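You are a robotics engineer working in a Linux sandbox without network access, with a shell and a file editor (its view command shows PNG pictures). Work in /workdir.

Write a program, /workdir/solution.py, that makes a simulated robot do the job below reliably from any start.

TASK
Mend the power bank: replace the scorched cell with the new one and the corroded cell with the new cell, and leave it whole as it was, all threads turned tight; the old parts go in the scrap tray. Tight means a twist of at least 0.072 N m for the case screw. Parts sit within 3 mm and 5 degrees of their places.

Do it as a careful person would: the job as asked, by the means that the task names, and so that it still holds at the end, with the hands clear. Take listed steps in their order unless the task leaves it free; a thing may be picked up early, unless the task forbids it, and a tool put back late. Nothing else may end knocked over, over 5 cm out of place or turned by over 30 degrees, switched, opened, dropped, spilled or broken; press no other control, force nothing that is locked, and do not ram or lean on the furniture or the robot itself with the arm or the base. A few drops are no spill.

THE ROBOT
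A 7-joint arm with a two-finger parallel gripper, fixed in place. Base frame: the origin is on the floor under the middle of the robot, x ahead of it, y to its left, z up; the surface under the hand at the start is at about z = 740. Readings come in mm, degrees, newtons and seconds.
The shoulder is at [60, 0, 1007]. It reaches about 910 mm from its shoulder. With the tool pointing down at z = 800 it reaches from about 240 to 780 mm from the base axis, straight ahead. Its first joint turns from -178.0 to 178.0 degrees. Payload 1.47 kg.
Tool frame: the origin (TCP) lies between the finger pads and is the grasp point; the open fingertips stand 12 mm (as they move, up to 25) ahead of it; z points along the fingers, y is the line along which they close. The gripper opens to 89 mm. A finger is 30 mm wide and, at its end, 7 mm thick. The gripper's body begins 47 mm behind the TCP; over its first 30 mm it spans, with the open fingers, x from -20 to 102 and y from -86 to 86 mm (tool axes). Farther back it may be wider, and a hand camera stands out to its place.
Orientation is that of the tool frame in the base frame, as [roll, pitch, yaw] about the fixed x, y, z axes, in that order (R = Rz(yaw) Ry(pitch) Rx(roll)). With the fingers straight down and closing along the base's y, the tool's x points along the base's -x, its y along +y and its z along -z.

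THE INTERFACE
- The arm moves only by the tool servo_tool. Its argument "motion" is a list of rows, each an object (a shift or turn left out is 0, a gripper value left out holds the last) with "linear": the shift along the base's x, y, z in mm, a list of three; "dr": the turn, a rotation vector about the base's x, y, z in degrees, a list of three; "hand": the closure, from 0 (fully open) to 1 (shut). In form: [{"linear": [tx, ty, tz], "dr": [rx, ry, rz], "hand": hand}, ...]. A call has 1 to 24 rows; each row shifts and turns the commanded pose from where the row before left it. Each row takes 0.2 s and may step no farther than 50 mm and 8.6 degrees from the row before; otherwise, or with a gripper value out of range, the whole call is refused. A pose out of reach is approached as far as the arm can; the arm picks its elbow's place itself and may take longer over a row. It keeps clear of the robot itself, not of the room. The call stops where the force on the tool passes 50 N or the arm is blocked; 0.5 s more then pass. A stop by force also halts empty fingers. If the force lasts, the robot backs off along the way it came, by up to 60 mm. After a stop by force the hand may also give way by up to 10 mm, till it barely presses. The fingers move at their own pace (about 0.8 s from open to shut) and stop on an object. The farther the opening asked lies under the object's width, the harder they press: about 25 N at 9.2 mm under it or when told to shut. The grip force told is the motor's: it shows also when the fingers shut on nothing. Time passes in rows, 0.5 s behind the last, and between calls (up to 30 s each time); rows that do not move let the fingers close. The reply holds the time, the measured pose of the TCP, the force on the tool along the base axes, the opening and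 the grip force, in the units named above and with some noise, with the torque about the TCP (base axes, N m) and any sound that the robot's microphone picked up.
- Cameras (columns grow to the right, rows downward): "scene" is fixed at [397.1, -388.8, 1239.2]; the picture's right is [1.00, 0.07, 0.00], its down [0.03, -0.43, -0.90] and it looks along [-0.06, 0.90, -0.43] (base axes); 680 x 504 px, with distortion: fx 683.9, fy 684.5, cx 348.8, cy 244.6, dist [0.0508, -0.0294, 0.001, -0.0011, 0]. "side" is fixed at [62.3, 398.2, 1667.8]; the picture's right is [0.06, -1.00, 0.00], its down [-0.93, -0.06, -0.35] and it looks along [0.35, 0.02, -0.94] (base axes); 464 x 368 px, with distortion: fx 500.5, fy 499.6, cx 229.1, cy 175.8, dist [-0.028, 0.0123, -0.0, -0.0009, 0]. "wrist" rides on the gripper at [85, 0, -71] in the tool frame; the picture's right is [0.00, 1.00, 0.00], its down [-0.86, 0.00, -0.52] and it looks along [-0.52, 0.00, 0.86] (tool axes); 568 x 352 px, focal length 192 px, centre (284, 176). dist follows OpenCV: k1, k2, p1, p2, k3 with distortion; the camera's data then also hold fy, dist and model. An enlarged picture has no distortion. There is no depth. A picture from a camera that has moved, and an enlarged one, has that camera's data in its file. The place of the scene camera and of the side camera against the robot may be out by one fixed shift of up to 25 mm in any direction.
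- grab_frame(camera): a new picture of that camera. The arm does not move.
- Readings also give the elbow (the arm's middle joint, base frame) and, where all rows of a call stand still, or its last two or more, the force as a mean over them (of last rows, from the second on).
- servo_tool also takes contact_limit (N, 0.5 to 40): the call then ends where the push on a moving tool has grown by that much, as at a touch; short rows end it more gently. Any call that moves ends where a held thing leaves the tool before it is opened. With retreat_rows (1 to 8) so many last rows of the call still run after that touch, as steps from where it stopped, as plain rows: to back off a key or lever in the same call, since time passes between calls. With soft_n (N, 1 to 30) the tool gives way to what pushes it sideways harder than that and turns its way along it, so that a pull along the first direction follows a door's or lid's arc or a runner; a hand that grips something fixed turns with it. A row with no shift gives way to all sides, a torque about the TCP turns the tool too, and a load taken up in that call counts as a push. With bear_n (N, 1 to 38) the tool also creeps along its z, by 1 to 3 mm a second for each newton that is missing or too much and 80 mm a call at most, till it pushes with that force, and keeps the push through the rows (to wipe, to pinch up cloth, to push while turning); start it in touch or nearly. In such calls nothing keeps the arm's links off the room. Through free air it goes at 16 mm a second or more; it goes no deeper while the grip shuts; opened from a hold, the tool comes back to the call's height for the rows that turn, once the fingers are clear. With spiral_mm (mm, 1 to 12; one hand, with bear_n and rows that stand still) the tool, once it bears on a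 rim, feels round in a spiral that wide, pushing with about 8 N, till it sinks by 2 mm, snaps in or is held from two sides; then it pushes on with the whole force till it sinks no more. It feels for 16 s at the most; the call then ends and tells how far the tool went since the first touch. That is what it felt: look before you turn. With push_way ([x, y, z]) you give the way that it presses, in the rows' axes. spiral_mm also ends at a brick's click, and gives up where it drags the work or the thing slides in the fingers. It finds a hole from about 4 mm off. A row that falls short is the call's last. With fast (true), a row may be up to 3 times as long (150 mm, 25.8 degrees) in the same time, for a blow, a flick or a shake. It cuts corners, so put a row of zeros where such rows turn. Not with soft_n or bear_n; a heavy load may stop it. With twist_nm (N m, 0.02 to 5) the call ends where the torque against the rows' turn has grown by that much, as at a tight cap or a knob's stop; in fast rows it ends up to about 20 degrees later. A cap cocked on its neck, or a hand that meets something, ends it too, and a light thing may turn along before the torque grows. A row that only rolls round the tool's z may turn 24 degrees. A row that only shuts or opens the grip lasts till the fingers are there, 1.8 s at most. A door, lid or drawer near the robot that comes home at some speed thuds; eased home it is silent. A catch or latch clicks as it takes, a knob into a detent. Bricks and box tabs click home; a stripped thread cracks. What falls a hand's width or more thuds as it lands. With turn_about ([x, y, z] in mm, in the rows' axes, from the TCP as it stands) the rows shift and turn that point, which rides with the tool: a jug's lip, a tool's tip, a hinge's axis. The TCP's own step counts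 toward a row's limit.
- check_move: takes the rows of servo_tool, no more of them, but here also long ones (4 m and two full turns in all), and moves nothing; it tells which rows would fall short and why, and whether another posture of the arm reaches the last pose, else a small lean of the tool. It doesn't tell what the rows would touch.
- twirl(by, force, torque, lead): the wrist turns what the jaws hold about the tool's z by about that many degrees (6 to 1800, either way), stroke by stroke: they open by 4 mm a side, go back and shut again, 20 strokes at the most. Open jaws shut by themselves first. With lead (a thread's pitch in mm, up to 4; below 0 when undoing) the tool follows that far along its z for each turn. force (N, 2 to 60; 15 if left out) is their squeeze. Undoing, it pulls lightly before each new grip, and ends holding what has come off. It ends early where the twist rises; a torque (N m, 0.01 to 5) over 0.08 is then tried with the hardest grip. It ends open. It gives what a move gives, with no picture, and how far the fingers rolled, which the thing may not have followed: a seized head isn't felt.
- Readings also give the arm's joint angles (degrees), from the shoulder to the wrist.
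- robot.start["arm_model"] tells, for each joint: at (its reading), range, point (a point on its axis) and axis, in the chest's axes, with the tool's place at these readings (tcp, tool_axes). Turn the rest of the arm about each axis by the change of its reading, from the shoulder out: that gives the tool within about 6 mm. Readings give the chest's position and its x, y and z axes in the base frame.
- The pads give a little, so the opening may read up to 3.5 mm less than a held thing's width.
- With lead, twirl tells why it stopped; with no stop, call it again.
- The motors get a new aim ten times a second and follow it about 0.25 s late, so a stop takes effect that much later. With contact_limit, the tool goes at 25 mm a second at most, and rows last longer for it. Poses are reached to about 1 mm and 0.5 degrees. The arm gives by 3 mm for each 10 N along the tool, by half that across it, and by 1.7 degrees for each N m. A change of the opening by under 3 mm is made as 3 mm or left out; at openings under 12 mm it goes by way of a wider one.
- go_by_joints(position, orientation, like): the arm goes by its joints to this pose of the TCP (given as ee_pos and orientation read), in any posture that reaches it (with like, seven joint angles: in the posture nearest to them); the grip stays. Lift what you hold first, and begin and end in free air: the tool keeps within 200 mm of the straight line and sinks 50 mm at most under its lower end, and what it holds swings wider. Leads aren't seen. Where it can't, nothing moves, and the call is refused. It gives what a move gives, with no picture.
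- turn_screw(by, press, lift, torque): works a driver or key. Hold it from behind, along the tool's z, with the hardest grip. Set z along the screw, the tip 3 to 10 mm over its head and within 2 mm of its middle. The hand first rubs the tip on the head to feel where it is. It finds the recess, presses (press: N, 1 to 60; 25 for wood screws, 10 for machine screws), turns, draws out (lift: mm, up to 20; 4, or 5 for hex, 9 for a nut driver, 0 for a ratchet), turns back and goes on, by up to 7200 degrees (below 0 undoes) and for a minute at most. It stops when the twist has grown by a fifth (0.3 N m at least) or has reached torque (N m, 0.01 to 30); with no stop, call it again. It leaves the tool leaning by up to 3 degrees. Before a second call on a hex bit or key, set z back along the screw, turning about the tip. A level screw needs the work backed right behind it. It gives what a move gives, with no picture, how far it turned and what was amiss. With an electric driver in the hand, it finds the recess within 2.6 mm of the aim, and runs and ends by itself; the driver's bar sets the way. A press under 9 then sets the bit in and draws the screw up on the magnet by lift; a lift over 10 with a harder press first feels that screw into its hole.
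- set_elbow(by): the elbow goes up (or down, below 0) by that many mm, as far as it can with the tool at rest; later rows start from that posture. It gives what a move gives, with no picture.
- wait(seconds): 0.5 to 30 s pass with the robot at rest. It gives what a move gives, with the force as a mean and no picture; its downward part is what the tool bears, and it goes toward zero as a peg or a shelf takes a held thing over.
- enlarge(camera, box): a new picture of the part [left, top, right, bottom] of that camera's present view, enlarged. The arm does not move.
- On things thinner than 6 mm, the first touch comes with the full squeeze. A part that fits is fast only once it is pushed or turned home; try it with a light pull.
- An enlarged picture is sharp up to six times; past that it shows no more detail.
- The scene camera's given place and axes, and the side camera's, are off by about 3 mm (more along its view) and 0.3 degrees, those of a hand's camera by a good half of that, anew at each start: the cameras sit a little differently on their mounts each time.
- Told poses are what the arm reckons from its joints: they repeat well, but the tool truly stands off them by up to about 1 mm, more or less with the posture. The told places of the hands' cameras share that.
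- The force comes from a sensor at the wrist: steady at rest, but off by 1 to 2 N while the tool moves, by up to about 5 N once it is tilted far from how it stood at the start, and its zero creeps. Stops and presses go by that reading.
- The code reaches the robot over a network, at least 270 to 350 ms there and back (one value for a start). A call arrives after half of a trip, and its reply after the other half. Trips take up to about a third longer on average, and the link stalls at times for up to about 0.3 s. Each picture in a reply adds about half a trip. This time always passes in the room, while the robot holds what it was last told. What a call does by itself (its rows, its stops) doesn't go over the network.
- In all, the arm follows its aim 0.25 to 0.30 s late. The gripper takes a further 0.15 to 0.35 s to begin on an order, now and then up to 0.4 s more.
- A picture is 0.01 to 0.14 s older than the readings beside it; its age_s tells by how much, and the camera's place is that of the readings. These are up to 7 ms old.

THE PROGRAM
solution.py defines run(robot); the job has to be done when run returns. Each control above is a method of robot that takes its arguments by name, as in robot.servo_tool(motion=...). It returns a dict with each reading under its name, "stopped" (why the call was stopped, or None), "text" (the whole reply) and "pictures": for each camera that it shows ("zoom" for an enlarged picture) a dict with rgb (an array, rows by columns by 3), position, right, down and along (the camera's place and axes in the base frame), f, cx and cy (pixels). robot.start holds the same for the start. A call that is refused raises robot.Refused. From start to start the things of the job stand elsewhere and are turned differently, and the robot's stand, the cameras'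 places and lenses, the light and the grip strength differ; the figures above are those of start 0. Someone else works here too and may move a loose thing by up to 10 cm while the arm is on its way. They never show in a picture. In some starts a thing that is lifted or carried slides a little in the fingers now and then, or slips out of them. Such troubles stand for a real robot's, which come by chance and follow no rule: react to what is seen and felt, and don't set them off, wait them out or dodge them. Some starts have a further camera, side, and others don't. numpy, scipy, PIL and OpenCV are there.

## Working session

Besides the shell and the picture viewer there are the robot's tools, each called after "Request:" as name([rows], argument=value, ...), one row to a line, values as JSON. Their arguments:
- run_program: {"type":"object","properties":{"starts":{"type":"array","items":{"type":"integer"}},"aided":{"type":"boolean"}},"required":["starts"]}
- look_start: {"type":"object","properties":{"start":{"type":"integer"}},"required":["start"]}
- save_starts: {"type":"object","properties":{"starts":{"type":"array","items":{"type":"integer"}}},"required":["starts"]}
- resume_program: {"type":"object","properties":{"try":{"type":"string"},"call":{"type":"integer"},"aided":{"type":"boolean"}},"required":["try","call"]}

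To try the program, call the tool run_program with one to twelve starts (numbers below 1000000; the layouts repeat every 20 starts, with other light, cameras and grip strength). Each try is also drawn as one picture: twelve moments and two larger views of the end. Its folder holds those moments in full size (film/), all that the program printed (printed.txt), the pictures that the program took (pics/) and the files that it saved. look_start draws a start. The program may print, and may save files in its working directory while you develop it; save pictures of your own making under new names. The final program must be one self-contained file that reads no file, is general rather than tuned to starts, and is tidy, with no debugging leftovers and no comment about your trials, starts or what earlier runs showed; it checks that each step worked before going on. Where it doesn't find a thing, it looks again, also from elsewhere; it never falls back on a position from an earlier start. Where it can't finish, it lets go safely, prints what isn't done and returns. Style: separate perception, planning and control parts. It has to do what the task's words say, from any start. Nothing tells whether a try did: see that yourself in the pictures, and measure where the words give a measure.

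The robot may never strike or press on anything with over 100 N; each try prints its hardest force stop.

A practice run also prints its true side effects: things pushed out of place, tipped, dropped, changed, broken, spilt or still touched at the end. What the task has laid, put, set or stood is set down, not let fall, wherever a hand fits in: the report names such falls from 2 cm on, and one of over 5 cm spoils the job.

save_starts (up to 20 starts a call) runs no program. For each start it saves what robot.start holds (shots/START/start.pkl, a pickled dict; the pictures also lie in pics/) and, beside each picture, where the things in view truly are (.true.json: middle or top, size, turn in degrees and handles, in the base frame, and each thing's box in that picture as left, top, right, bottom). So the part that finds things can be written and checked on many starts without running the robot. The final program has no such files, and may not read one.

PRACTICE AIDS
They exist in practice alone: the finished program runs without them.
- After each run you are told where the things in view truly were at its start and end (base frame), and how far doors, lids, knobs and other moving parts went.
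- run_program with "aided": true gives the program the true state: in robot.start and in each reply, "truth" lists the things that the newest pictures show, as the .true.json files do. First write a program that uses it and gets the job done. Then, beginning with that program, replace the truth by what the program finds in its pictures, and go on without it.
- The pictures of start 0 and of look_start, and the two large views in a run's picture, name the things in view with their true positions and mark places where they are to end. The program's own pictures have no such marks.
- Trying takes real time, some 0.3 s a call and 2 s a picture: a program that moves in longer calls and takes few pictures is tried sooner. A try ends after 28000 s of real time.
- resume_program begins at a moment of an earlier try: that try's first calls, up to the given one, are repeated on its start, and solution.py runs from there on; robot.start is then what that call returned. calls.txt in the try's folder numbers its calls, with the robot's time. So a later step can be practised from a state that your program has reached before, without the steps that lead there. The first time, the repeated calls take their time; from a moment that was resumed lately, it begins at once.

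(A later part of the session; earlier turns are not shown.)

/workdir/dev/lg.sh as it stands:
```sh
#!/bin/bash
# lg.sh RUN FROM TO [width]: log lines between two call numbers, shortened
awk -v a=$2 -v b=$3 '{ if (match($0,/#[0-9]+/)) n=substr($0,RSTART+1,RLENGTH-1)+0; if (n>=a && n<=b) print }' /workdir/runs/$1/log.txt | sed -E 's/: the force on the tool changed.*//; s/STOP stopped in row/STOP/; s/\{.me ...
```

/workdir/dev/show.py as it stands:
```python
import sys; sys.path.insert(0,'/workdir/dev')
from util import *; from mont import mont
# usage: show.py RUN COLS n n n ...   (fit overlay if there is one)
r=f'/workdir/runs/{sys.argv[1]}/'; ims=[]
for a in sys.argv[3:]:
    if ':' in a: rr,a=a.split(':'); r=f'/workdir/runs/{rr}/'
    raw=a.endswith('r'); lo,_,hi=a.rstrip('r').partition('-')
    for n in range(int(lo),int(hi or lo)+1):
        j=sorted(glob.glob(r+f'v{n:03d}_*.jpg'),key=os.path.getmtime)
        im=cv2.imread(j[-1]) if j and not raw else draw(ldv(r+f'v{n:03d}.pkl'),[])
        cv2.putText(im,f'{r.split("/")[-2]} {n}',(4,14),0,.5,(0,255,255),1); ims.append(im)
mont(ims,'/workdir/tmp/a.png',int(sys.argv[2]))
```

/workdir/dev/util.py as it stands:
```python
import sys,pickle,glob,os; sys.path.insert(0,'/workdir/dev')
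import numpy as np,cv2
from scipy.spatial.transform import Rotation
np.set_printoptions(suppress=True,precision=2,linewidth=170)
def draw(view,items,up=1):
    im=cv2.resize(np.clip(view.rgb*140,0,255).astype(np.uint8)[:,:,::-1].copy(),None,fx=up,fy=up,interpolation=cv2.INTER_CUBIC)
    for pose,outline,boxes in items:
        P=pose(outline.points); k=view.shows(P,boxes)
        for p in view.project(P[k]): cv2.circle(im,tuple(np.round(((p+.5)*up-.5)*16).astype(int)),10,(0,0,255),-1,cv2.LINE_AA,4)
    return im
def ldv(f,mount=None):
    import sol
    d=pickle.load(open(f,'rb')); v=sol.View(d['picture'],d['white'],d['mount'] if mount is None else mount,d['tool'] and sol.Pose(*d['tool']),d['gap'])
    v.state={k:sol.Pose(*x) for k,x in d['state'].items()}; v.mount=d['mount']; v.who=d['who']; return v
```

```bash
cd /workdir && dev/lg.sh 018_start3 228 275 170; ls runs/018_start3/film runs/018_start3/pics | head -40
```

```text
#228 502s move<go<look_at_case [-0.51 -60.69 150.1] y89.7 t[0.2 -0.2] F [-0.3 -0.3 -0.2] Tz 0.0 g 28.0 0.0 
 #229 pic v025 close<look_at_case
 fit look_at_case ['v025'] x [0.19 0.06 0. 0. 0. -0.01] share 0.76
 > fit_pose ['[-0.64 -0.27 0.01] y-0.1 t[-0. -0.]', 0.7613636363636364]
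#230 505s move<go<refit [-182.33 -151.16 150.2] y89.8 t[0.1 -0.2] F [-0.3 -0.3 -0.3] Tz -0.01 g 28.0 0.1 
 #231 pic v026 close<refit
 fit refit ['v026'] x [-0.14 -0.83 0. -0. -0. 0.02] share 1.00
 > fit_pose ['[-183.13 -101.93 0.3] y0.0 t[-0. 0.]', 1.0]
#232 510s move<go<pick [-182.84 -101.87 53.5] y179.9 t[-0.1 0.] F [-0.4 -0.4 -0.3] Tz 0.0 g 24.8 0.1 
#233 512s move<pick [-183.33 -101.66 31.6] y179.9 t[-0.1 0.] F [-0.4 -0.2 -0.1] Tz 0.0 g 24.8 0.1 
#234 514s move<pick [-182.91 -101.38 28.6] y179.9 t[-0.1 0.] F [-0.4 -0.2 -0.2] Tz 0.0 g 24.8 0.0 
#235 515s open<shut<pick [-182.84 -101.45 28.7] y179.9 t[-0.1 0.] F [-0.4 -0.3 -0.2] Tz 0.0 g 14.0 22.6 M[-0.43, 0.07, -0.17]
#236 517s rest<pick [-182.84 -101.45 28.7] y179.9 t[-0.1 0.] F [-0.4 -0.1 -0.1] Tz 0.0 g 14.0 23.1 M[-0.39, 0.12, -0.15]
#237 518s move<pick [-182.98 -101.45 35.] y179.9 t[-0.1 0.] F [-0.4 -0.2 -0.6] Tz 0.0 g 14.0 23.0 
#238 520s rest<pick [-182.98 -101.59 34.9] y179.9 t[-0.1 0.] F [-0.3 -0.3 -0.5] Tz 0.01 g 14.0 23.5 M[-0.39, 0.08, -0.6]
#239 522s move<pick [-182.98 -102.15 53.6] y179.9 t[-0.1 0.] F [-0.3 -0.3 -0.6] Tz 0.0 g 14.0 22.9 
#240 524s move<go [-11.33 -5.72 150.2] y180.0 t[0. 0.] F [-0.2 0.1 0.] Tz -0.01 g 0.0 18.9 STOP 10: the held thing left the tool; the commanded pose is now the measured o
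 #241 pic v027 close<in_hand
 fit in_hand ['v027'] x [0.04 -0. 0. -0. -0. 0.] share 0.00
 > fit_pose ['[-11.64 -5.72 121.8] y0.1 t[0.1 0.]', 0.0]
#242 527s move<lower [0.2 -0.58 123.3] y179.9 t[-0.1 0.] F [-0.4 -0.2 -0.2] Tz 0.0 g 0.0 18.5 
#243 530s feel<lower [-0.29 -0.37 116.2] y179.9 t[-0.1 0.] F [-0.3 -0.3 -0.1] Tz 0.0 g 0.0 18.4 
#244 533s feel<lower [-0.71 -0.37 101.7] y179.9 t[-0.1 0.] F [-0.4 -0.2 -0.2] Tz -0.01 g 0.0 18.6 
#245 535s open [-0.71 -0.51 101.6] y179.9 t[-0.1 0.] F [-0.4 -0.2 -0.3] Tz -0.01 g 24.8 0.1 M[-0.44, 0.09, -0.13]
#246 537s move [-0.71 -0.37 131.6] y179.9 t[-0.1 0.] F [-0.4 -0.4 -0.3] Tz 0.0 g 24.8 0.0 
#247 541s move<go<look_at_case [-1.36 -60.12 150.4] y89.9 t[-0. -0.1] F [-0.3 -0.3 -0.2] Tz 0.0 g 24.8 0.0 
 #248 pic v028 close<look_at_case
 fit look_at_case ['v028'] x [0.04 -0.07 0. 0. 0. 0.03] share 0.76
 > fit_pose ['[-0.6 -0.34 0.01] y-0.0 t[-0. -0.]', 0.7613636363636364]
#249 543s move<go<refit [7.53 -152.14 170.2] y89.9 t[-0. -0.1] F [-0.3 -0.3 -0.3] Tz 0.0 g 24.8 0.1 
 #250 pic v029 close<refit
 fit refit ['v029'] x [0.56 -2.97 -0. 0. -0. -0.27] share 0.53
 > fit_pose ['[8.48 -104.55 0.3] y-0.3 t[-0. -0.]', 0.5324675324675324]
#251 548s move<go<pick [7.86 -104.69 85.1] y179.9 t[0.1 -0.] F [-0.1 -0.1 0.] Tz 0.01 g 44.1 0.1 
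#252 550s move<pick [8.78 -104.62 58.1] y179.9 t[0. 0.] F [-0.4 -0.4 -0.1] Tz 0.01 g 44.1 0.0 
#253 552s move<pick [8.99 -103.99 56.] y179.9 t[0. 0.] F [-0.3 -0.3 0.] Tz 0.0 g 44.1 0.0 
#254 554s open<shut<pick [8.99 -104.13 56.1] y179.9 t[0.1 -0.] F [-0.2 -0.2 0.] Tz 0.0 g 31.8 22.9 M[-0.42, -0.08, 0.07]
#255 555s rest<pick [8.99 -104.13 56.1] y179.9 t[0.1 -0.] F [-0.3 -0.4 0.1] Tz 0.02 g 31.8 22.9 M[-0.4, -0.05, 0.12]
#256 557s move<pick [8.78 -104.48 61.] y179.9 t[0. 0.] F [-0.2 -0.4 -0.8] Tz -0.01 g 31.8 22.9 
#257 558s rest<pick [8.71 -104.55 61.9] y179.9 t[0. 0.] F [-0.1 -0.4 -0.8] Tz -0.01 g 31.8 22.5 M[-0.34, -0.16, -0.82]
#258 560s move<pick [8.71 -104.41 85.6] y179.9 t[0. 0.] F [-0.4 -0.2 -0.9] Tz -0.01 g 31.8 23.0 
#259 563s move<go [-0.57 -0.51 158.1] y179.9 t[0. 0.] F [-0.2 -0.4 -0.8] Tz 0.0 g 31.8 23.3 
 #260 pic v030 close<in_hand
 fit in_hand ['v030'] x [-0.15 -1.42 -2.51 0.31 -0.35 0.27] share 1.00
 > fit_pose ['[-0.89 -1.71 99.79] y-0.0 t[-0.5 -0.3]', 1.0]
#261 565s move<lower [0.07 1.11 139.2] y179.9 t[0.4 0.3] F [-0.1 -0.6 -0.7] Tz 0.0 g 31.8 22.7 
#262 568s feel<lower [-0.07 0.97 132.5] y179.9 t[0.4 0.3] F [-0.3 -0.3 -0.8] Tz -0.01 g 31.8 23.0 
#263 574s feel<lower [0.07 1.54 98.9] y179.9 t[0.4 0.3] F [-0.3 -0.6 -0.1] Tz -0.01 g 31.8 23.0 STOP 24
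#264 576s open [0.07 1.54 98.9] y179.9 t[0.4 0.3] F [-0.2 -0.5 -0.1] Tz -0.01 g 45.8 0.0 M[-0.57, -0.17, -0.13]
#265 578s move [0.21 1.11 143.8] y179.9 t[0.4 0.3] F [-0.1 -0.4 -0.1] Tz -0.01 g 45.8 0.1 
#266 582s move<go<refit [-0.63 -50.22 160.2] y90.0 t[-0.3 0.1] F [-0.2 -0.2 -0.3] Tz -0.01 g 45.8 0.0 
 #267 pic v031 close<refit
 fit refit ['v031'] x [-0.14 0.41 -0.01 0. 0. -0.06] share 1.00
 > fit_pose ['[-0.74 0.07 40.] y-0.1 t[0. -0.]', 1.0]
#268 585s move<go<reach_screw [-60.18 -0.57 135.7] y77.2 t[0. -0.] F [-0.1 -0.4 -0.1] Tz 0.0 g 16.1 0.0 
#269 586s move<reach_screw<run_down_screw [-59.9 -0.01 124.1] y77.2 t[0. -0.] F [-0.2 -0.4 -0.2] Tz -0.01 g 16.1 0.0 
#270 588s move<reach_screw<run_down_screw [-59.97 0.06 122.2] y77.2 t[0. -0.] F [-0.3 -0.3 -0.1] Tz 0.0 g 16.1 0.0 
#271 590s roll<reach_screw<run_down_screw [-60.39 0.21 122.5] y-162.8 t[0. -0.1] F [-0.4 -0.4 -0.1] Tz 0.0 g 16.1 0.0 
#272 592s open<shut<run_down_screw [-59.97 0.35 122.4] y-163.0 t[0.1 -0.1] F [-0.6 0.3 -0.3] Tz 0.01 g 8.8 23.1 M[-0.28, 0.28, -0.17]
#273 595s roll<run_down_screw [-59.33 0.13 121.8] y-43.1 t[-0.2 -0.2] F [2.5 -0.1 0.] Tz 0.01 g 8.8 22.8 
#274 596s open<run_down_screw [-60.32 0.42 121.4] y-43.1 t[-0.2 -0.2] F [-0.1 -0.5 -0.1] Tz -0.01 g 14.7 0.1 M[0.49, -0.85, -0.12]
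#275 600s roll<run_down_screw [-60.32 -0.29 122.4] y-162.6 t[0.1 0.1] F [-0. -0.3 -0.1] Tz 0.0 g 14.7 0.0 
runs/018_start3/film:
00_0s.png
01_39s.png
02_66s.png
03_109s.png
04_141s.png
05_199s.png
06_250s.png
07_355s.png
08_442s.png
09_615s.png
10_723s.png
11_877s.png

runs/018_start3/pics:
000_scene.json
000_scene.png
000_side.json
000_side.png
000_wrist.json
000_wrist.png
001_scene.json
001_scene.png
002_side.json
002_side.png
003_wrist.json
003_wrist.png
006_wrist.json
006_wrist.png
008_wrist.json
008_wrist.png
011_zoom.json
011_zoom.png
013_zoom.json
013_zoom.png
016_zoom.json
016_zoom.png
141_zoom.json
141_zoom.png
151_zoom.json
```

View /workdir/runs/018_start3/film.png

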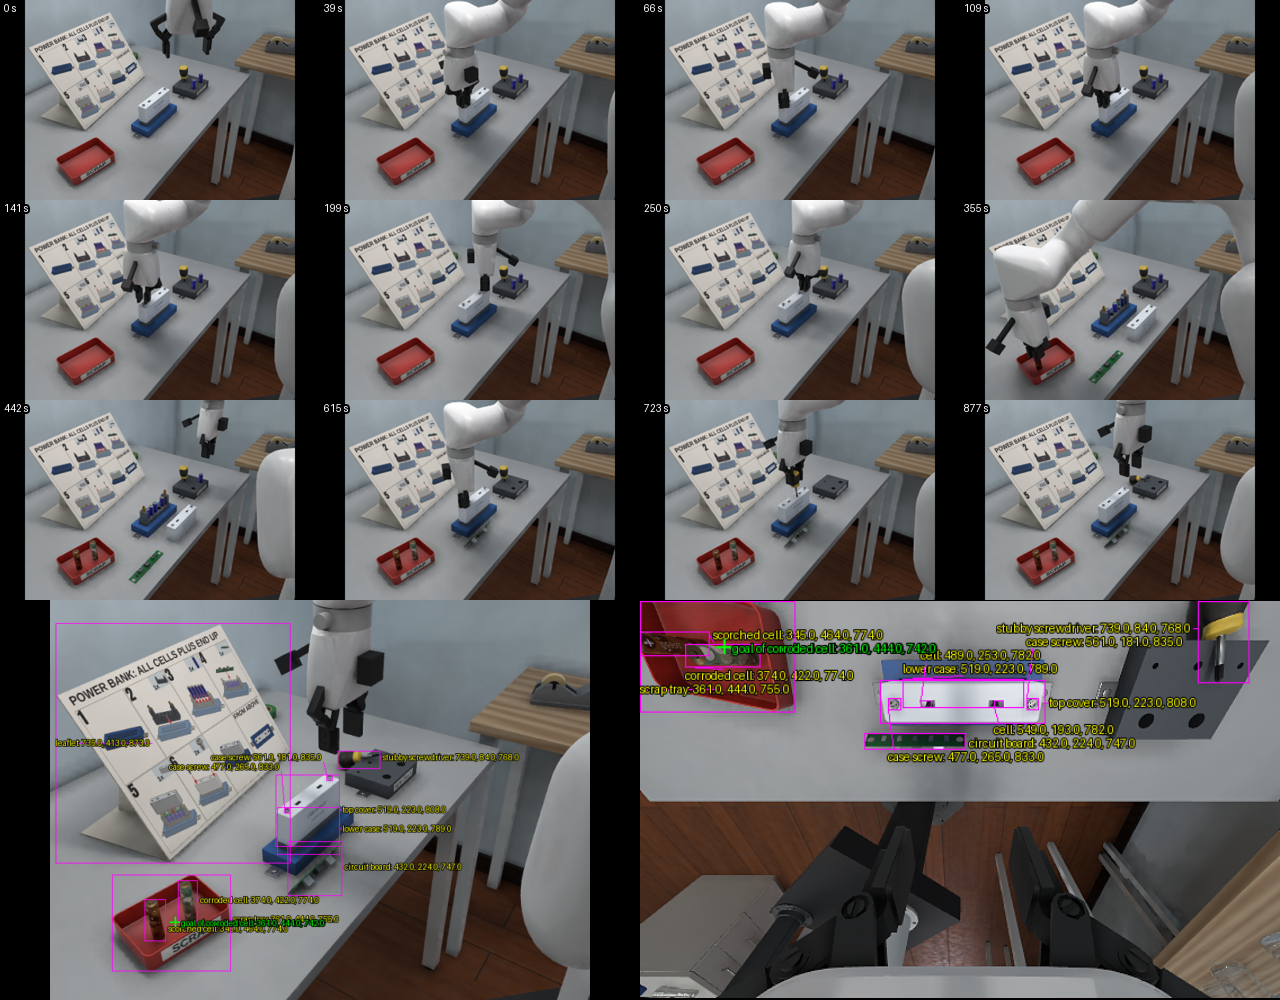

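```bash
cd /workdir && dev/lg.sh 018_start3 314 360 170; echo; dev/lg.sh 018_start14 200 245 170
```

```text
#314 693s open<leave_screw<run_down_screw [59.04 -0.03 121.9] y120.0 t[0.1 -0.3] F [-0.2 -0.4 0.] Tz -0.01 g 16.1 0.1 M[-0.23, 0.04, 0.02]
#315 695s move<leave_screw<run_down_screw [58.97 -0.24 138.4] y120.0 t[0.1 -0.3] F [-0.3 -0.3 -0.2] Tz -0.01 g 16.1 0.0 
#316 698s move<go [249.53 -86.56 210.3] y89.8 t[0.1 -0.] F [-0.2 -0.2 -0.2] Tz -0.01 g 56.0 0.0 
 #317 pic v032 wide
 search spot_driver v032 [(0.58, '[245.53 29.91 90.28] y44.9 t[0. 0.]')]
#318 700s move<go [245.08 -55.3 149.5] y89.8 t[0.1 0.1] F [-0.1 -0.4 -0.3] Tz -0.02 g 56.0 0.2 
 #319 pic v033 close
 > find_cap [245.2 33.06 90.28] y100.9 t[0. 0.]
#320 703s move<go<pick [245.3 33.37 127.8] y100.5 t[0.2 0.1] F [-0.2 -0.2 -0.2] Tz -0.01 g 56.0 0.0 
#321 706s move<pick [245.09 32.74 89.7] y101.0 t[-0.2 -0.] F [-0.3 -0.4 -0.2] Tz 0.0 g 56.0 0.0 
#322 707s move<pick [245.16 32.38 86.6] y101.0 t[-0.2 -0.] F [-0.2 -0.2 -0.1] Tz 0.0 g 56.0 0.0 
#323 709s open<shut<pick [245.37 32.59 86.9] y101.0 t[-0.2 -0.] F [-0.6 -0.6 1.8] Tz -0.01 g 34.3 22.6 M[-0.49, -0.06, 0.48]
#324 710s rest<pick [245.3 32.52 86.9] y101.0 t[-0.3 -0.1] F [-0.2 -0.2 2.5] Tz 0.0 g 34.3 22.6 M[-0.39, -0.04, 2.42]
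#325 712s move<pick [245.02 33.09 92.6] y101.0 t[-0.2 -0.] F [-0.3 -0.4 -1.] Tz -0.02 g 34.3 23.1 
#326 714s rest<pick [245.16 33.09 92.6] y101.0 t[-0.2 -0.] F [-0.2 -0.5 -1.] Tz -0.01 g 34.3 23.0 M[-0.43, -0.14, -1.04]
#327 716s move<pick [245.23 33.16 128.4] y101.0 t[-0.2 -0.] F [-0.2 -0.4 -1.] Tz -0.01 g 34.3 23.0 
#328 720s move<go [-1. -0.79 183.8] y90.0 t[-0.2 0.] F [-0.3 -0.3 -0.8] Tz -0.01 g 34.3 23.4 
#329 723s feel [-0.85 -0.23 178.8] y90.0 t[-0.2 0.] F [-0.1 -0.4 0.] Tz -0.02 g 34.3 23.3 STOP 12
#330 724s move [-0.85 -0.23 181.6] y90.0 t[-0.2 0.] F [-0.1 -0.3 -0.9] Tz -0.01 g 34.3 22.6 
 #331 pic v034 close
 > find_tip [-6.1 4.05 82.8]
#332 728s move<go [-67.67 3.97 188.6] y119.7 t[-0.3 -0.2] F [-0.2 -0.4 -1.] Tz 0.0 g 34.3 23.0 
#333 787s [-60.19 -2.69 184.3] y-61.7 t[-4.8 2.3] F [-0.2 -0.4 -1.] Tz -0.01 g 33.9 22.4 {'turned': 483.0}
#334 789s move [-60.4 -2.48 199.7] y-61.7 t[-4.8 2.3] F [-0.2 -0.4 -1.1] Tz -0.01 g 33.9 23.3 
#335 795s move<go [42.71 3.76 208.] y104.5 t[0.4 -0.6] F [-0.3 -0.3 -0.8] Tz -0.01 g 33.9 23.2 
#336 797s move<go [51.55 3.25 188.1] y120.0 t[-0.2 -0.3] F [-0.2 -0.5 -1.3] Tz 0.0 g 33.9 22.4 
#337 798s move<settle [51.62 3.88 189.3] y120.0 t[-0.2 -0.3] F [-0.1 -0.4 -0.8] Tz -0.02 g 33.9 22.6 
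#338 800s move<settle [51.48 4.16 188.6] y120.0 t[-0.2 -0.3] F [-0.1 -0.4 -0.9] Tz 0.0 g 33.9 22.8 
#339 802s move<settle [51.2 3.74 189.] y120.1 t[-0.2 -0.3] F [-0.1 -0.2 -0.8] Tz -0.01 g 33.9 23.0 
#340 856s [58.68 -1.79 186.2] y-72.5 t[-3.9 4.] F [-0.4 -0.4 -1.1] Tz 0.0 g 33.9 22.5 {'turned': 677.0}
#341 858s move [59.03 -1.16 201.6] y-72.5 t[-3.9 4.] F [-0.3 -0.3 -1.1] Tz 0.0 g 33.9 23.3 
#342 864s move<go [236.95 31.13 208.4] y93.6 t[-0.2 -0.5] F [-0.4 -0.1 -0.8] Tz -0.02 g 33.9 23.4 
#343 866s move<go [245.8 32.59 126.8] y101.2 t[-0.5 -0.2] F [-0.3 -0.1 -0.8] Tz -0.02 g 33.9 22.9 
#344 867s move [244.95 32.31 117.7] y101.2 t[-0.5 -0.2] F [-0.3 -0.1 -0.9] Tz -0.02 g 33.9 23.1 
#345 869s feel [245.02 32.67 112.5] y101.2 t[-0.5 -0.2] F [-0.2 -0.2 0.2] Tz -0.01 g 33.9 23.2 STOP 6
#346 871s open [245.02 32.67 112.5] y101.2 t[-0.5 -0.2] F [-0.2 -0.2 0.] Tz -0.02 g 56.0 0.1 M[-0.34, -0.01, 0.01]
#347 873s move [245.16 32.1 157.5] y101.2 t[-0.5 -0.2] F [-0.4 -0.4 -0.1] Tz -0.02 g 56.0 0.2 
#348 876s move<go [-0.44 -60.33 230.] y89.9 t[0. -0.] F [-0.1 -0.1 0.1] Tz 0.0 g 56.0 0.0 
 #349 pic v035 wide
END 876.0

#200 435s move<go<pick [279.82 -27.9 110.2] y89.8 t[-0. -0.2] F [0.7 -0.1 -0.2] Tz 0.02 g 28.2 0.0 
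#201 437s move<pick [279.92 -28.1 77.3] y89.7 t[-0. -0.2] F [1. -0. 0.] Tz 0.02 g 28.2 0.0 
#202 439s move<pick [280.02 -27.9 74.4] y89.8 t[-0. -0.2] F [0.7 -0.1 -0.1] Tz 0.02 g 28.2 0.0 
#203 440s open<shut<pick [280.02 -27.8 74.5] y89.8 t[-0. -0.2] F [0.7 0.1 -0.1] Tz 0.02 g 16.3 27.8 M[-0.04, -0.65, -0.1]
#204 442s rest<pick [280.02 -27.9 74.5] y89.8 t[-0. -0.2] F [0.7 0.1 -0.2] Tz 0.02 g 16.3 28.1 M[-0.03, -0.57, -0.11]
#205 443s move<pick [279.82 -28.1 80.8] y89.8 t[-0.1 -0.2] F [0.8 -0. -0.6] Tz 0.02 g 16.3 27.6 
#206 445s rest<pick [279.72 -28.1 80.6] y89.8 t[-0. -0.2] F [0.7 -0.2 -0.6] Tz 0.02 g 16.0 27.8 M[-0.12, -0.69, -0.62]
#207 447s move<pick [280.02 -27.8 110.] y89.8 t[-0. -0.2] F [0.6 -0.1 -0.7] Tz 0.02 g 16.0 28.0 
#208 448s move<go [279.62 -27.9 192.4] y89.8 t[-0.1 -0.2] F [0.4 -0.2 -0.3] Tz 0.01 g 0.0 23.1 STOP 3: the held thing left the tool; the commanded pose is now the measure
 #209 pic v024 close<in_hand
 fit in_hand ['v024'] x [0. 0. 0. 0. 0. 0.] share 0.00
 > fit_pose ['[279.74 -27.65 122.38] y90.0 t[-0.1 -0.3]', 0.0]
#210 454s move<lower [97.14 -8.63 136.5] y153.4 t[-0. -0.1] F [0.7 -0. 0.] Tz 0.02 g 0.0 22.9 
#211 458s move<lower [20.75 -0.25 112.9] y179.8 t[-0.1 0.1] F [0.7 -0. -0.1] Tz 0.02 g 0.0 22.7 
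#212 461s feel<lower [21.35 0.05 105.8] y179.8 t[0. 0.1] F [0.7 -0. -0.1] Tz 0.03 g 0.0 22.4 
#213 463s feel<lower [21.35 0.35 98.7] y179.8 t[-0.1 0.1] F [0.7 -0. 0.6] Tz 0.02 g 0.0 22.3 STOP 7
#214 464s open [21.25 0.15 98.7] y179.8 t[-0.1 0.1] F [0.9 -0. -0.1] Tz 0.02 g 28.2 0.0 M[-0.09, -0.68, 0.41]
#215 467s move [21.25 -0.45 138.6] y179.8 t[-0.1 0.] F [0.8 0.1 0.] Tz 0.02 g 28.2 0.0 
#216 470s move<go<look_at_case [-0.01 -60.53 150.] y90.0 t[-0.1 0.1] F [0.8 -0. -0.1] Tz 0.02 g 28.2 0.0 
 #217 pic v025 close<look_at_case
 fit look_at_case ['v025'] x [-0.04 0.12 0. -0. -0. -0.01] share 0.72
 > fit_pose ['[0.17 -0.41 0.01] y-0.0 t[0. -0.]', 0.7159090909090909]
#218 473s move<go<refit [183.4 -159.31 151.] y90.1 t[-0. 0.1] F [0.8 0.1 0.] Tz 0.02 g 28.2 0.0 
 #219 pic v026 close<refit
 fit refit ['v026'] x [-0.56 -0.86 -0. -0. 0. 0.02] share 1.00
 > fit_pose ['[182.83 -109.38 0.5] y0.0 t[0. 0.]', 1.0]
#220 478s move<go<pick [182.64 -109.21 53.4] y179.6 t[0. 0.2] F [0.8 -0.1 0.] Tz 0.02 g 25.0 0.1 
#221 480s move<pick [182.54 -109.81 32.3] y179.6 t[0. 0.2] F [0.7 -0.1 -0.1] Tz 0.03 g 25.0 0.1 
#222 482s move<pick [182.44 -109.71 28.8] y-179.9 t[-0. 0.2] F [0.7 -0.2 0.] Tz 0.02 g 25.0 0.1 
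#223 483s open<shut<pick [182.44 -109.71 28.9] y-179.9 t[-0. 0.2] F [0.8 -0.1 -0.1] Tz 0.02 g 0.0 22.8 M[-0.19, -0.82, -0.15]
#224 484s rest<pick [182.44 -109.71 28.9] y-179.9 t[-0. 0.2] F [0.9 -0.2 -0.1] Tz 0.02 g 0.0 23.0 M[-0.17, -0.84, -0.13]
#225 486s move<pick [182.84 -109.51 34.4] y-179.9 t[-0. 0.2] F [0.8 -0.1 0.] Tz 0.02 g 0.0 22.4 
#226 487s rest<pick [182.84 -109.51 34.4] y-179.9 t[-0. 0.2] F [0.8 -0.3 -0.1] Tz 0.02 g 0.0 22.7 M[-0.24, -0.76, -0.03]
#227 489s move<pick [183.24 -109.31 54.1] y-179.9 t[-0. 0.1] F [0.7 -0.1 -0.2] Tz 0.02 g 0.0 23.2 
#228 493s move<go [-0.35 -0.13 132.4] y-179.9 t[-0. 0.2] F [0.9 -0. -0.2] Tz 0.02 g 0.0 22.9 
 #229 pic v027 close<in_hand
 fit in_hand ['v027'] x [1.15 -0.05 0.27 -0. 0.32 0.05] share 0.04
 > fit_pose ['[1.15 -0.28 104.27] y0.1 t[0.3 0.]', 0.03571428571428571]
#230 495s move<lower [-1.15 -0.93 123.4] y-179.9 t[-0. 0.2] F [0.8 -0.2 0.] Tz 0.02 g 0.0 23.1 
#231 498s feel<lower [-1.05 -0.43 116.] y-179.9 t[-0. 0.2] F [0.7 -0.1 0.] Tz 0.02 g 0.0 22.6 
#232 501s feel<lower [-1.05 -0.53 101.3] y-179.9 t[-0. 0.2] F [0.7 -0.3 -0.1] Tz 0.03 g 0.0 22.6 
#233 503s open [-1.05 -0.53 101.3] y-179.9 t[-0. 0.2] F [0.7 -0.2 -0.1] Tz 0.02 g 25.0 0.1 M[-0.19, -0.76, -0.11]
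#234 505s move [-1.55 -0.53 131.5] y-179.9 t[-0. 0.2] F [0.6 -0.1 -0.2] Tz 0.01 g 25.0 0.1 
#235 508s move<go<look_at_case [0.19 -60.13 149.6] y89.9 t[-0.2 0.] F [0.7 0.1 -0.2] Tz 0.02 g 25.0 0.1 
 #236 pic v028 close<look_at_case
 fit look_at_case ['v028'] x [0.18 0.01 0. 0. 0. -0.03] share 0.70
 > fit_pose ['[0.35 -0.4 0.01] y-0.1 t[0. -0.]', 0.7045454545454546]
#237 511s move<go<refit [-1.8 -153.43 170.4] y90.0 t[-0.2 -0.1] F [0.5 -0.3 -0.3] Tz 0.02 g 25.0 0.1 
 #238 pic v029 close<refit
 fit refit ['v029'] x [-0.02 -0.2 -0. 0. -0. -0.03] share 1.00
 > fit_pose ['[-1.62 -103.55 0.5] y-0.0 t[-0. -0.]', 1.0]
#239 515s move<go<pick [-1.85 -103.83 85.5] y179.9 t[-0.1 0.1] F [1. -0. 0.] Tz 0.03 g 44.2 0.1 
#240 518s move<pick [-1.85 -103.73 58.5] y179.9 t[-0.1 0.1] F [0.8 -0. 0.1] Tz 0.02 g 44.2 0.2 
#241 519s move<pick [-1.75 -103.73 55.3] y179.9 t[-0.1 0.1] F [0.9 -0. -0.2] Tz 0.02 g 44.2 0.0 
#242 521s open<shut<pick [-1.65 -103.63 55.5] y179.9 t[-0.1 0.1] F [0.9 -0.2 -0.1] Tz 0.02 g 32.0 27.6 M[-0.1, -0.78, 0.07]
#243 522s rest<pick [-1.65 -103.63 55.5] y179.9 t[-0.1 0.1] F [0.8 -0. -0.1] Tz 0.02 g 32.0 28.3 M[-0.18, -0.8, 0.2]
#244 524s move<pick [-1.35 -103.23 61.2] y179.9 t[-0.1 0.1] F [0.8 -0.1 -0.7] Tz 0.02 g 32.0 27.9 
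#245 525s rest<pick [-1.35 -103.33 61.1] y179.9 t[-0.1 0.1] F [0.7 -0.1 -0.7] Tz 0.02 g 32.0 28.1 M[-0.16, -0.69, -0.68]
```

```bash
cd /workdir && ls runs; grep -l twirl runs/*/calls.txt; for r in $(grep -l twirl runs/*/calls.txt); do d=$(dirname $r); echo == $d; grep -i -E "twirl" $d/printed.txt $d/log.txt 2>/dev/null | cut -c1-260 | head -12; done
```

```text
002_start0
003_start0
004_start0
005_start0
006_start0
007_start0
008_start0
009_start0
010_start0
011_start0
012_start0
013_start0
014_start1
014_start10
014_start11
014_start12
014_start14
014_start17
014_start2
014_start3
014_start4
014_start5
014_start6
014_start8
015_start0
015_start1
015_start10
015_start12
015_start14
015_start15
015_start16
015_start18
015_start2
015_start5
015_start6
015_start9
016_start0
016_start12
017_start0
018_start0
018_start1
018_start10
018_start14
018_start2
018_start3
runs/004_start0/calls.txt
runs/006_start0/calls.txt
runs/007_start0/calls.txt
runs/008_start0/calls.txt
runs/009_start0/calls.txt
runs/011_start0/calls.txt
runs/012_start0/calls.txt
runs/013_start0/calls.txt
== runs/004_start0
runs/004_start0/log.txt:twirl t 96.0 p [-58.9  -0.7 863.1] [-179.6, 0.2, 107.2] F [-0.3  0.4  0.1] T [-0.08, 0.02, 0.01] gap 12.9 0.0  {'mean force': [-0.02, 0.5, 0.01], 'fingers rolled': -680.0, 'strokes': 7}
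runs/004_start0/log.txt:twirl t 164.6 p [-59.3  -0.5 864.4] [-179.9, -0.4, -149.9] F [-0.2  0.4 -0.2] T [-0.08, 0.01, 0.01] gap 14.8 0.1  {'mean force': [-0.06, 0.48, -0.39], 'fingers rolled': -686.0, 'strokes': 6}
runs/004_start0/log.txt:twirl t 227.8 p [-59.8  -0.1 866.8] [-179.0, -0.5, -149.3] F [-0.   0.3  0.1] T [-0.03, 0.04, 0.01] gap 14.8 0.1  {'mean force': [0.18, 0.25, -0.05], 'fingers rolled': -720.0, 'strokes': 5}
runs/004_start0/log.txt:twirl t 246.3 p [-59.3   0.2 872.3] [-179.4, -1.0, -109.2] F [-0.1 -0.   0.4] T [-0.01, -0.02, 0.01] gap 9.0 24.9 it has come off its thread and is still held {'fingers rolled': -220.0, 'strokes': 2}
== runs/006_start0
runs/006_start0/log.txt:twirl t 330.2 p [ 59.9  -0.3 863.2] [-179.4, -0.4, -124.3] F [0.2 0.2 0.4] T [-0.01, 0.05, 0.01] gap 15.2 0.1  {'mean force': [0.38, -0.05, 0.19], 'fingers rolled': -820.0, 'strokes': 6}
runs/006_start0/log.txt:twirl t 406.6 p [ 59.6  -0.6 866.1] [-179.4, 0.1, -124.2] F [-0.3  0.3  0.5] T [-0.07, 0.02, 0.01] gap 14.8 0.1  {'mean force': [0.27, 0.26, 0.48], 'fingers rolled': -900.0, 'strokes': 6}
runs/006_start0/log.txt:twirl t 458.0 p [ 59.4   0.1 871.4] [-179.3, 0.3, -108.7] F [-0.3  0.3  0.3] T [-0.06, 0.03, 0.01] gap 9.0 25.0 it has come off its thread and is still held {'fingers rolled': -540.0, 'strokes': 5}
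== runs/007_start0
== runs/008_start0
== runs/009_start0
== runs/011_start0
== runs/012_start0
== runs/013_start0
runs/013_start0/log.txt:twirl t 558.5 104 p [ 59.5   0.  861.2] [-179.8, 0.2, 162.2] F [-0.4  0.8  0.3] T [-0.1, 0.06, 0.01] gap 14.8 0.0 the twist at the wrist rose to the torque asked for {'mean force': [0.4, 0.76, 0.22], 'fingers rolled': 23.0, 'strokes': 2
runs/013_start0/log.txt:twirl t 568.3 111 p [ 59.5  -0.5 861.2] [179.6, 0.2, 72.2] F [-0.3  0.7  0.7] T [-0.09, 0.03, 0.01] gap 14.8 0.1  {'mean force': [0.15, 0.68, 0.48], 'fingers rolled': 90.0, 'strokes': 2}
runs/013_start0/log.txt:twirl t 578.1 118 p [ 59.4  -0.4 861.2] [179.7, 0.0, -17.8] F [-0.   0.6  0.6] T [-0.05, 0.04, 0.01] gap 14.8 0.0  {'mean force': [0.27, 0.47, 0.41], 'fingers rolled': 90.0, 'strokes': 2}
runs/013_start0/log.txt:twirl t 587.0 126 p [ 59.3  -0.  861.2] [-179.7, -0.2, -107.7] F [-0.1  0.6  0.8] T [-0.06, 0.04, 0.01] gap 14.8 0.0  {'mean force': [0.3, 0.53, 0.65], 'fingers rolled': 90.0, 'strokes': 2}
runs/013_start0/log.txt:twirl t 610.5 141 p [ 59.9  -0.5 861.3] [-179.8, -0.3, -78.0] F [-0.4  1.   0.4] T [-0.12, 0.06, 0.0] gap 14.4 0.0  {'mean force': [0.22, 0.86, 0.29], 'fingers rolled': 90.0, 'strokes': 2}
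```

```bash
cd /workdir && sed -n 1,200p runs/013_start0/log.txt | cut -c1-200 | tail -75; python3 dev/show.py 018_start14 2 26 27r 28r 35r
```

```text
rel t 507.1 69 p [ 59.5  -0.1 861.2] [-180.0, -0.1, 167.6] F [0.1 0.8 1.1] T [-0.07, 0.09, 0.03] gap 14.4 0.0  
hand1.000 t 508.7 70 p [ 59.5  -0.3 861.1] [-180.0, -0.1, 167.6] F [-0.   0.7  0.3] T [-0.07, 0.08, 0.02] gap 9.0 24.7  {'mean force': [0.54, 0.55, 0.6]}
tw0.04 t 513.0 73 p [ 59.4  -0.3 861.1] [180.0, 0.0, 133.8] F [-0.   0.6  0.3] T [-0.08, 0.07, 0.0] gap 9.0 25.3 stopped in row 12: the torque grew by the amount asked; the commanded pose is now the m
    case screw [204.3  28.7 767. ] [9.0, 9.0, 14.0] -72.0 0 [760.0, 774.0]
    case screw [ 59.3  -0.3 833. ] [9.0, 9.0, 14.0] 29.0 0 [826.0, 840.0]
stopped in row 12: the torque grew by the amount asked; the commanded pose is now the measured one
tw0.06 t 515.0 75 p [ 59.7  -0.3 861.1] [-180.0, -0.1, 129.5] F [-0.   0.7  0.1] T [-0.08, 0.07, 0.0] gap 9.0 24.6 stopped in row 3: the torque grew by the amount asked; the commanded pose is now the 
    case screw [204.3  28.7 767. ] [9.0, 9.0, 14.0] -72.0 0 [760.0, 774.0]
    case screw [ 59.3  -0.3 833. ] [9.0, 9.0, 14.0] 24.0 0 [826.0, 840.0]
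stopped in row 3: the torque grew by the amount asked; the commanded pose is now the measured one
tw0.07 t 516.7 76 p [ 59.7  -0.3 861.1] [-180.0, 0.0, 127.6] F [-0.2  0.8  0.3] T [-0.08, 0.05, 0.01] gap 9.0 24.8 stopped in row 3: the torque grew by the amount asked; the commanded pose is now the 
    case screw [204.3  28.7 767. ] [9.0, 9.0, 14.0] -72.0 0 [760.0, 774.0]
    case screw [ 59.3  -0.3 833. ] [9.0, 9.0, 14.0] 21.0 0 [826.0, 840.0]
stopped in row 3: the torque grew by the amount asked; the commanded pose is now the measured one
hand0.831 t 518.7 78 p [ 59.7  -0.3 861.2] [-180.0, 0.0, 127.7] F [-0.2  0.6  0.5] T [-0.08, 0.06, 0.02] gap 14.8 0.0  {'mean force': [0.3, 0.56, 0.45]}
roll t 520.5 79 p [ 59.2  -0.2 861.4] [180.0, 0.1, -132.5] F [-0.1  0.5  0.2] T [-0.05, 0.06, 0.01] gap 14.8 0.0  
hand1.000 t 522.2 79 p [ 59.5  -0.3 861.3] [180.0, 0.1, -132.6] F [-0.2  0.5  0.7] T [-0.07, 0.04, 0.0] gap 9.0 24.8  {'mean force': [0.21, 0.61, 0.67]}
tw0.08 t 523.6 80 p [ 59.5  -0.3 861.3] [-180.0, 0.1, -135.9] F [0.1 0.8 0.4] T [-0.09, 0.09, 0.0] gap 9.0 24.9 stopped in row 3: the torque grew by the amount asked; the commanded pose is now the mea
    case screw [204.3  28.7 767. ] [9.0, 9.0, 14.0] -72.0 0 [760.0, 774.0]
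    case screw [ 59.3  -0.3 833. ] [9.0, 9.0, 14.0] 20.0 0 [826.0, 840.0]
stopped in row 3: the torque grew by the amount asked; the commanded pose is now the measured one
tw0.09 t 532.1 86 p [ 60.   -0.  861.1] [-179.9, 0.1, 163.9] F [-0.3  0.1  0.3] T [-0.07, 0.04, 0.05] gap 9.0 25.1 stopped in row 20: the torque grew by the amount asked; the commanded pose is now the
    case screw [204.3  28.7 767. ] [9.0, 9.0, 14.0] -72.0 0 [760.0, 774.0]
    case screw [ 59.3  -0.3 833. ] [9.0, 9.0, 14.0] 16.0 0 [826.0, 840.0]
stopped in row 20: the torque grew by the amount asked; the commanded pose is now the measured one
tw0.1 t 538.2 91 p [ 59.9  -0.3 861.2] [-180.0, 0.3, 104.0] F [-0.8 -0.2  0.4] T [-0.09, 0.08, 0.05] gap 9.0 25.0  
    case screw [204.3  28.7 767. ] [9.0, 9.0, 14.0] -72.0 0 [760.0, 774.0]
    case screw [ 59.3  -0.3 833. ] [9.0, 9.0, 14.0] 14.0 0 [826.0, 840.0]
None
hand0.831 t 540.2 92 p [ 59.9  -0.1 861.2] [179.9, 0.3, 104.0] F [-0.4  0.6  0.4] T [-0.09, 0.03, 0.01] gap 15.2 0.0  {'mean force': [0.05, 0.58, 0.3]}
roll t 542.1 93 p [ 59.6   0.1 861.3] [-179.9, 0.3, -155.9] F [-0.5  0.1  0.2] T [-0.06, -0.01, 0.01] gap 15.2 0.0  
twirl t 558.5 104 p [ 59.5   0.  861.2] [-179.8, 0.2, 162.2] F [-0.4  0.8  0.3] T [-0.1, 0.06, 0.01] gap 14.8 0.0 the twist at the wrist rose to the torque asked for {'mean force': [0.4, 0.76, 0.22], 
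    case screw [204.3  28.7 767. ] [9.0, 9.0, 14.0] -72.0 0 [760.0, 774.0]
    case screw [ 59.3  -0.3 833. ] [9.0, 9.0, 14.0] 13.0 0 [826.0, 840.0]

twirl t 568.3 111 p [ 59.5  -0.5 861.2] [179.6, 0.2, 72.2] F [-0.3  0.7  0.7] T [-0.09, 0.03, 0.01] gap 14.8 0.1  {'mean force': [0.15, 0.68, 0.48], 'fingers rolled': 90.0, 'strokes': 2}
    case screw [204.3  28.7 767. ] [9.0, 9.0, 14.0] -72.0 0 [760.0, 774.0]
    case screw [ 59.3  -0.3 833. ] [9.0, 9.0, 14.0] 11.0 0 [826.0, 840.0]

twirl t 578.1 118 p [ 59.4  -0.4 861.2] [179.7, 0.0, -17.8] F [-0.   0.6  0.6] T [-0.05, 0.04, 0.01] gap 14.8 0.0  {'mean force': [0.27, 0.47, 0.41], 'fingers rolled': 90.0, 'strokes': 2}
    case screw [204.3  28.7 767. ] [9.0, 9.0, 14.0] -72.0 0 [760.0, 774.0]
    case screw [ 59.3  -0.3 833. ] [9.0, 9.0, 14.0] 10.0 0 [826.0, 840.0]

twirl t 587.0 126 p [ 59.3  -0.  861.2] [-179.7, -0.2, -107.7] F [-0.1  0.6  0.8] T [-0.06, 0.04, 0.01] gap 14.8 0.0  {'mean force': [0.3, 0.53, 0.65], 'fingers rolled': 90.0, 'strokes': 2}
    case screw [204.3  28.7 767. ] [9.0, 9.0, 14.0] -72.0 0 [760.0, 774.0]
    case screw [ 59.3  -0.3 833. ] [9.0, 9.0, 14.0] -6.0 0 [826.0, 840.0]

twirl t 610.5 141 p [ 59.9  -0.5 861.3] [-179.8, -0.3, -78.0] F [-0.4  1.   0.4] T [-0.12, 0.06, 0.0] gap 14.4 0.0  {'mean force': [0.22, 0.86, 0.29], 'fingers rolled': 90.0, 'strokes': 2}
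    case screw [204.3  28.7 767. ] [9.0, 9.0, 14.0] -72.0 0 [760.0, 774.0]
    case screw [ 59.3  -0.3 833. ] [9.0, 9.0, 14.0] -6.0 0 [826.0, 840.0]
```

View /workdir/tmp/a.png

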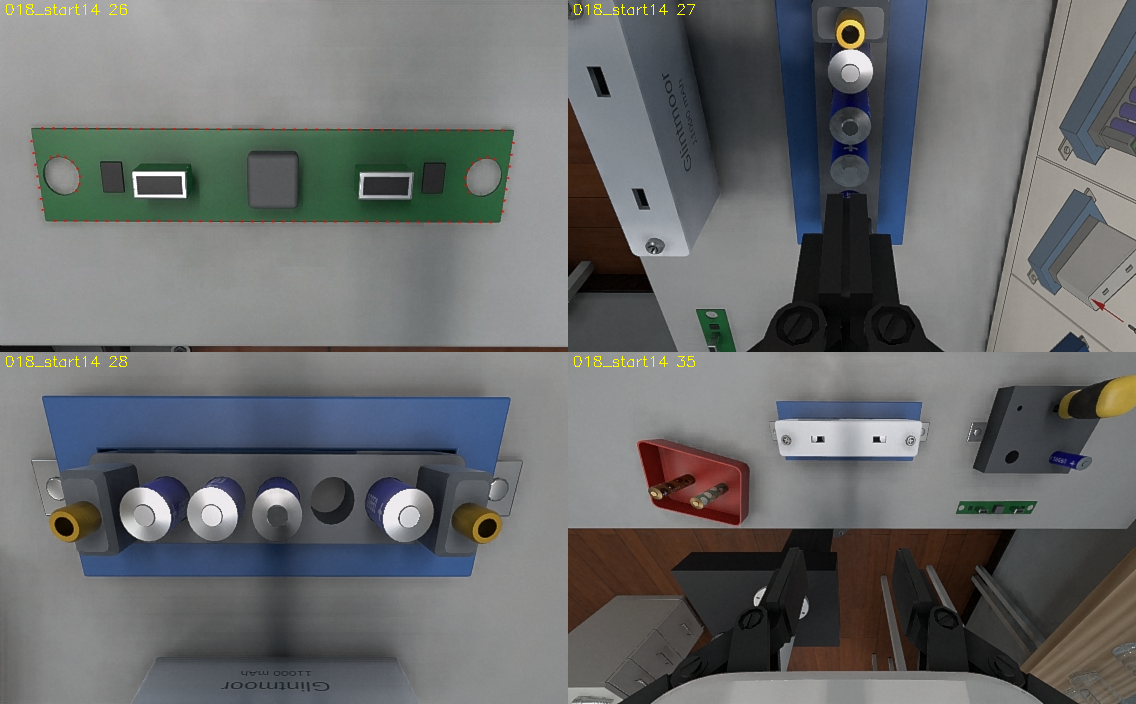

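```bash
cd /workdir && tail -40 runs/013_start0/solution.py; grep -n "twirl" runs/013_start0/log.txt | cut -c1-420
```

```text
import sys; sys.path.insert(0,'/workdir/dev')
from lib import *
def run(robot):
    d=Dev(robot,(378.3,364.16),-45)
    d.rel([0,0,-1]); d.hand(1)
    for tw in (0.04,0.06,0.07,0.08,0.09,0.1):
        r=d.call('servo_tool','tw%g'%tw,motion=[{'dr':[0,0,-3]}]*20,twist_nm=tw); d.truth('case screw'); log(r['stopped'])
        if tw==0.07: d.gap(15); d.roll(100); d.hand(1)
    d.gap(15); d.roll(100)
    for tq in (0.08,0.1,0.12,0.15,0.2):
        r=d.call('twirl',by=90,torque=tq,lead=0.8,force=60); d.truth('case screw'); log(r['text'].split('chest axes')[0][:200] if 0 else '')
32:twirl t 558.5 104 p [ 59.5   0.  861.2] [-179.8, 0.2, 162.2] F [-0.4  0.8  0.3] T [-0.1, 0.06, 0.01] gap 14.8 0.0 the twist at the wrist rose to the torque asked for {'mean force': [0.4, 0.76, 0.22], 'fingers rolled': 23.0, 'strokes': 2}
36:twirl t 568.3 111 p [ 59.5  -0.5 861.2] [179.6, 0.2, 72.2] F [-0.3  0.7  0.7] T [-0.09, 0.03, 0.01] gap 14.8 0.1  {'mean force': [0.15, 0.68, 0.48], 'fingers rolled': 90.0, 'strokes': 2}
40:twirl t 578.1 118 p [ 59.4  -0.4 861.2] [179.7, 0.0, -17.8] F [-0.   0.6  0.6] T [-0.05, 0.04, 0.01] gap 14.8 0.0  {'mean force': [0.27, 0.47, 0.41], 'fingers rolled': 90.0, 'strokes': 2}
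44:twirl t 587.0 126 p [ 59.3  -0.  861.2] [-179.7, -0.2, -107.7] F [-0.1  0.6  0.8] T [-0.06, 0.04, 0.01] gap 14.8 0.0  {'mean force': [0.3, 0.53, 0.65], 'fingers rolled': 90.0, 'strokes': 2}
48:twirl t 610.5 141 p [ 59.9  -0.5 861.3] [-179.8, -0.3, -78.0] F [-0.4  1.   0.4] T [-0.12, 0.06, 0.0] gap 14.4 0.0  {'mean force': [0.22, 0.86, 0.29], 'fingers rolled': 90.0, 'strokes': 2}
```

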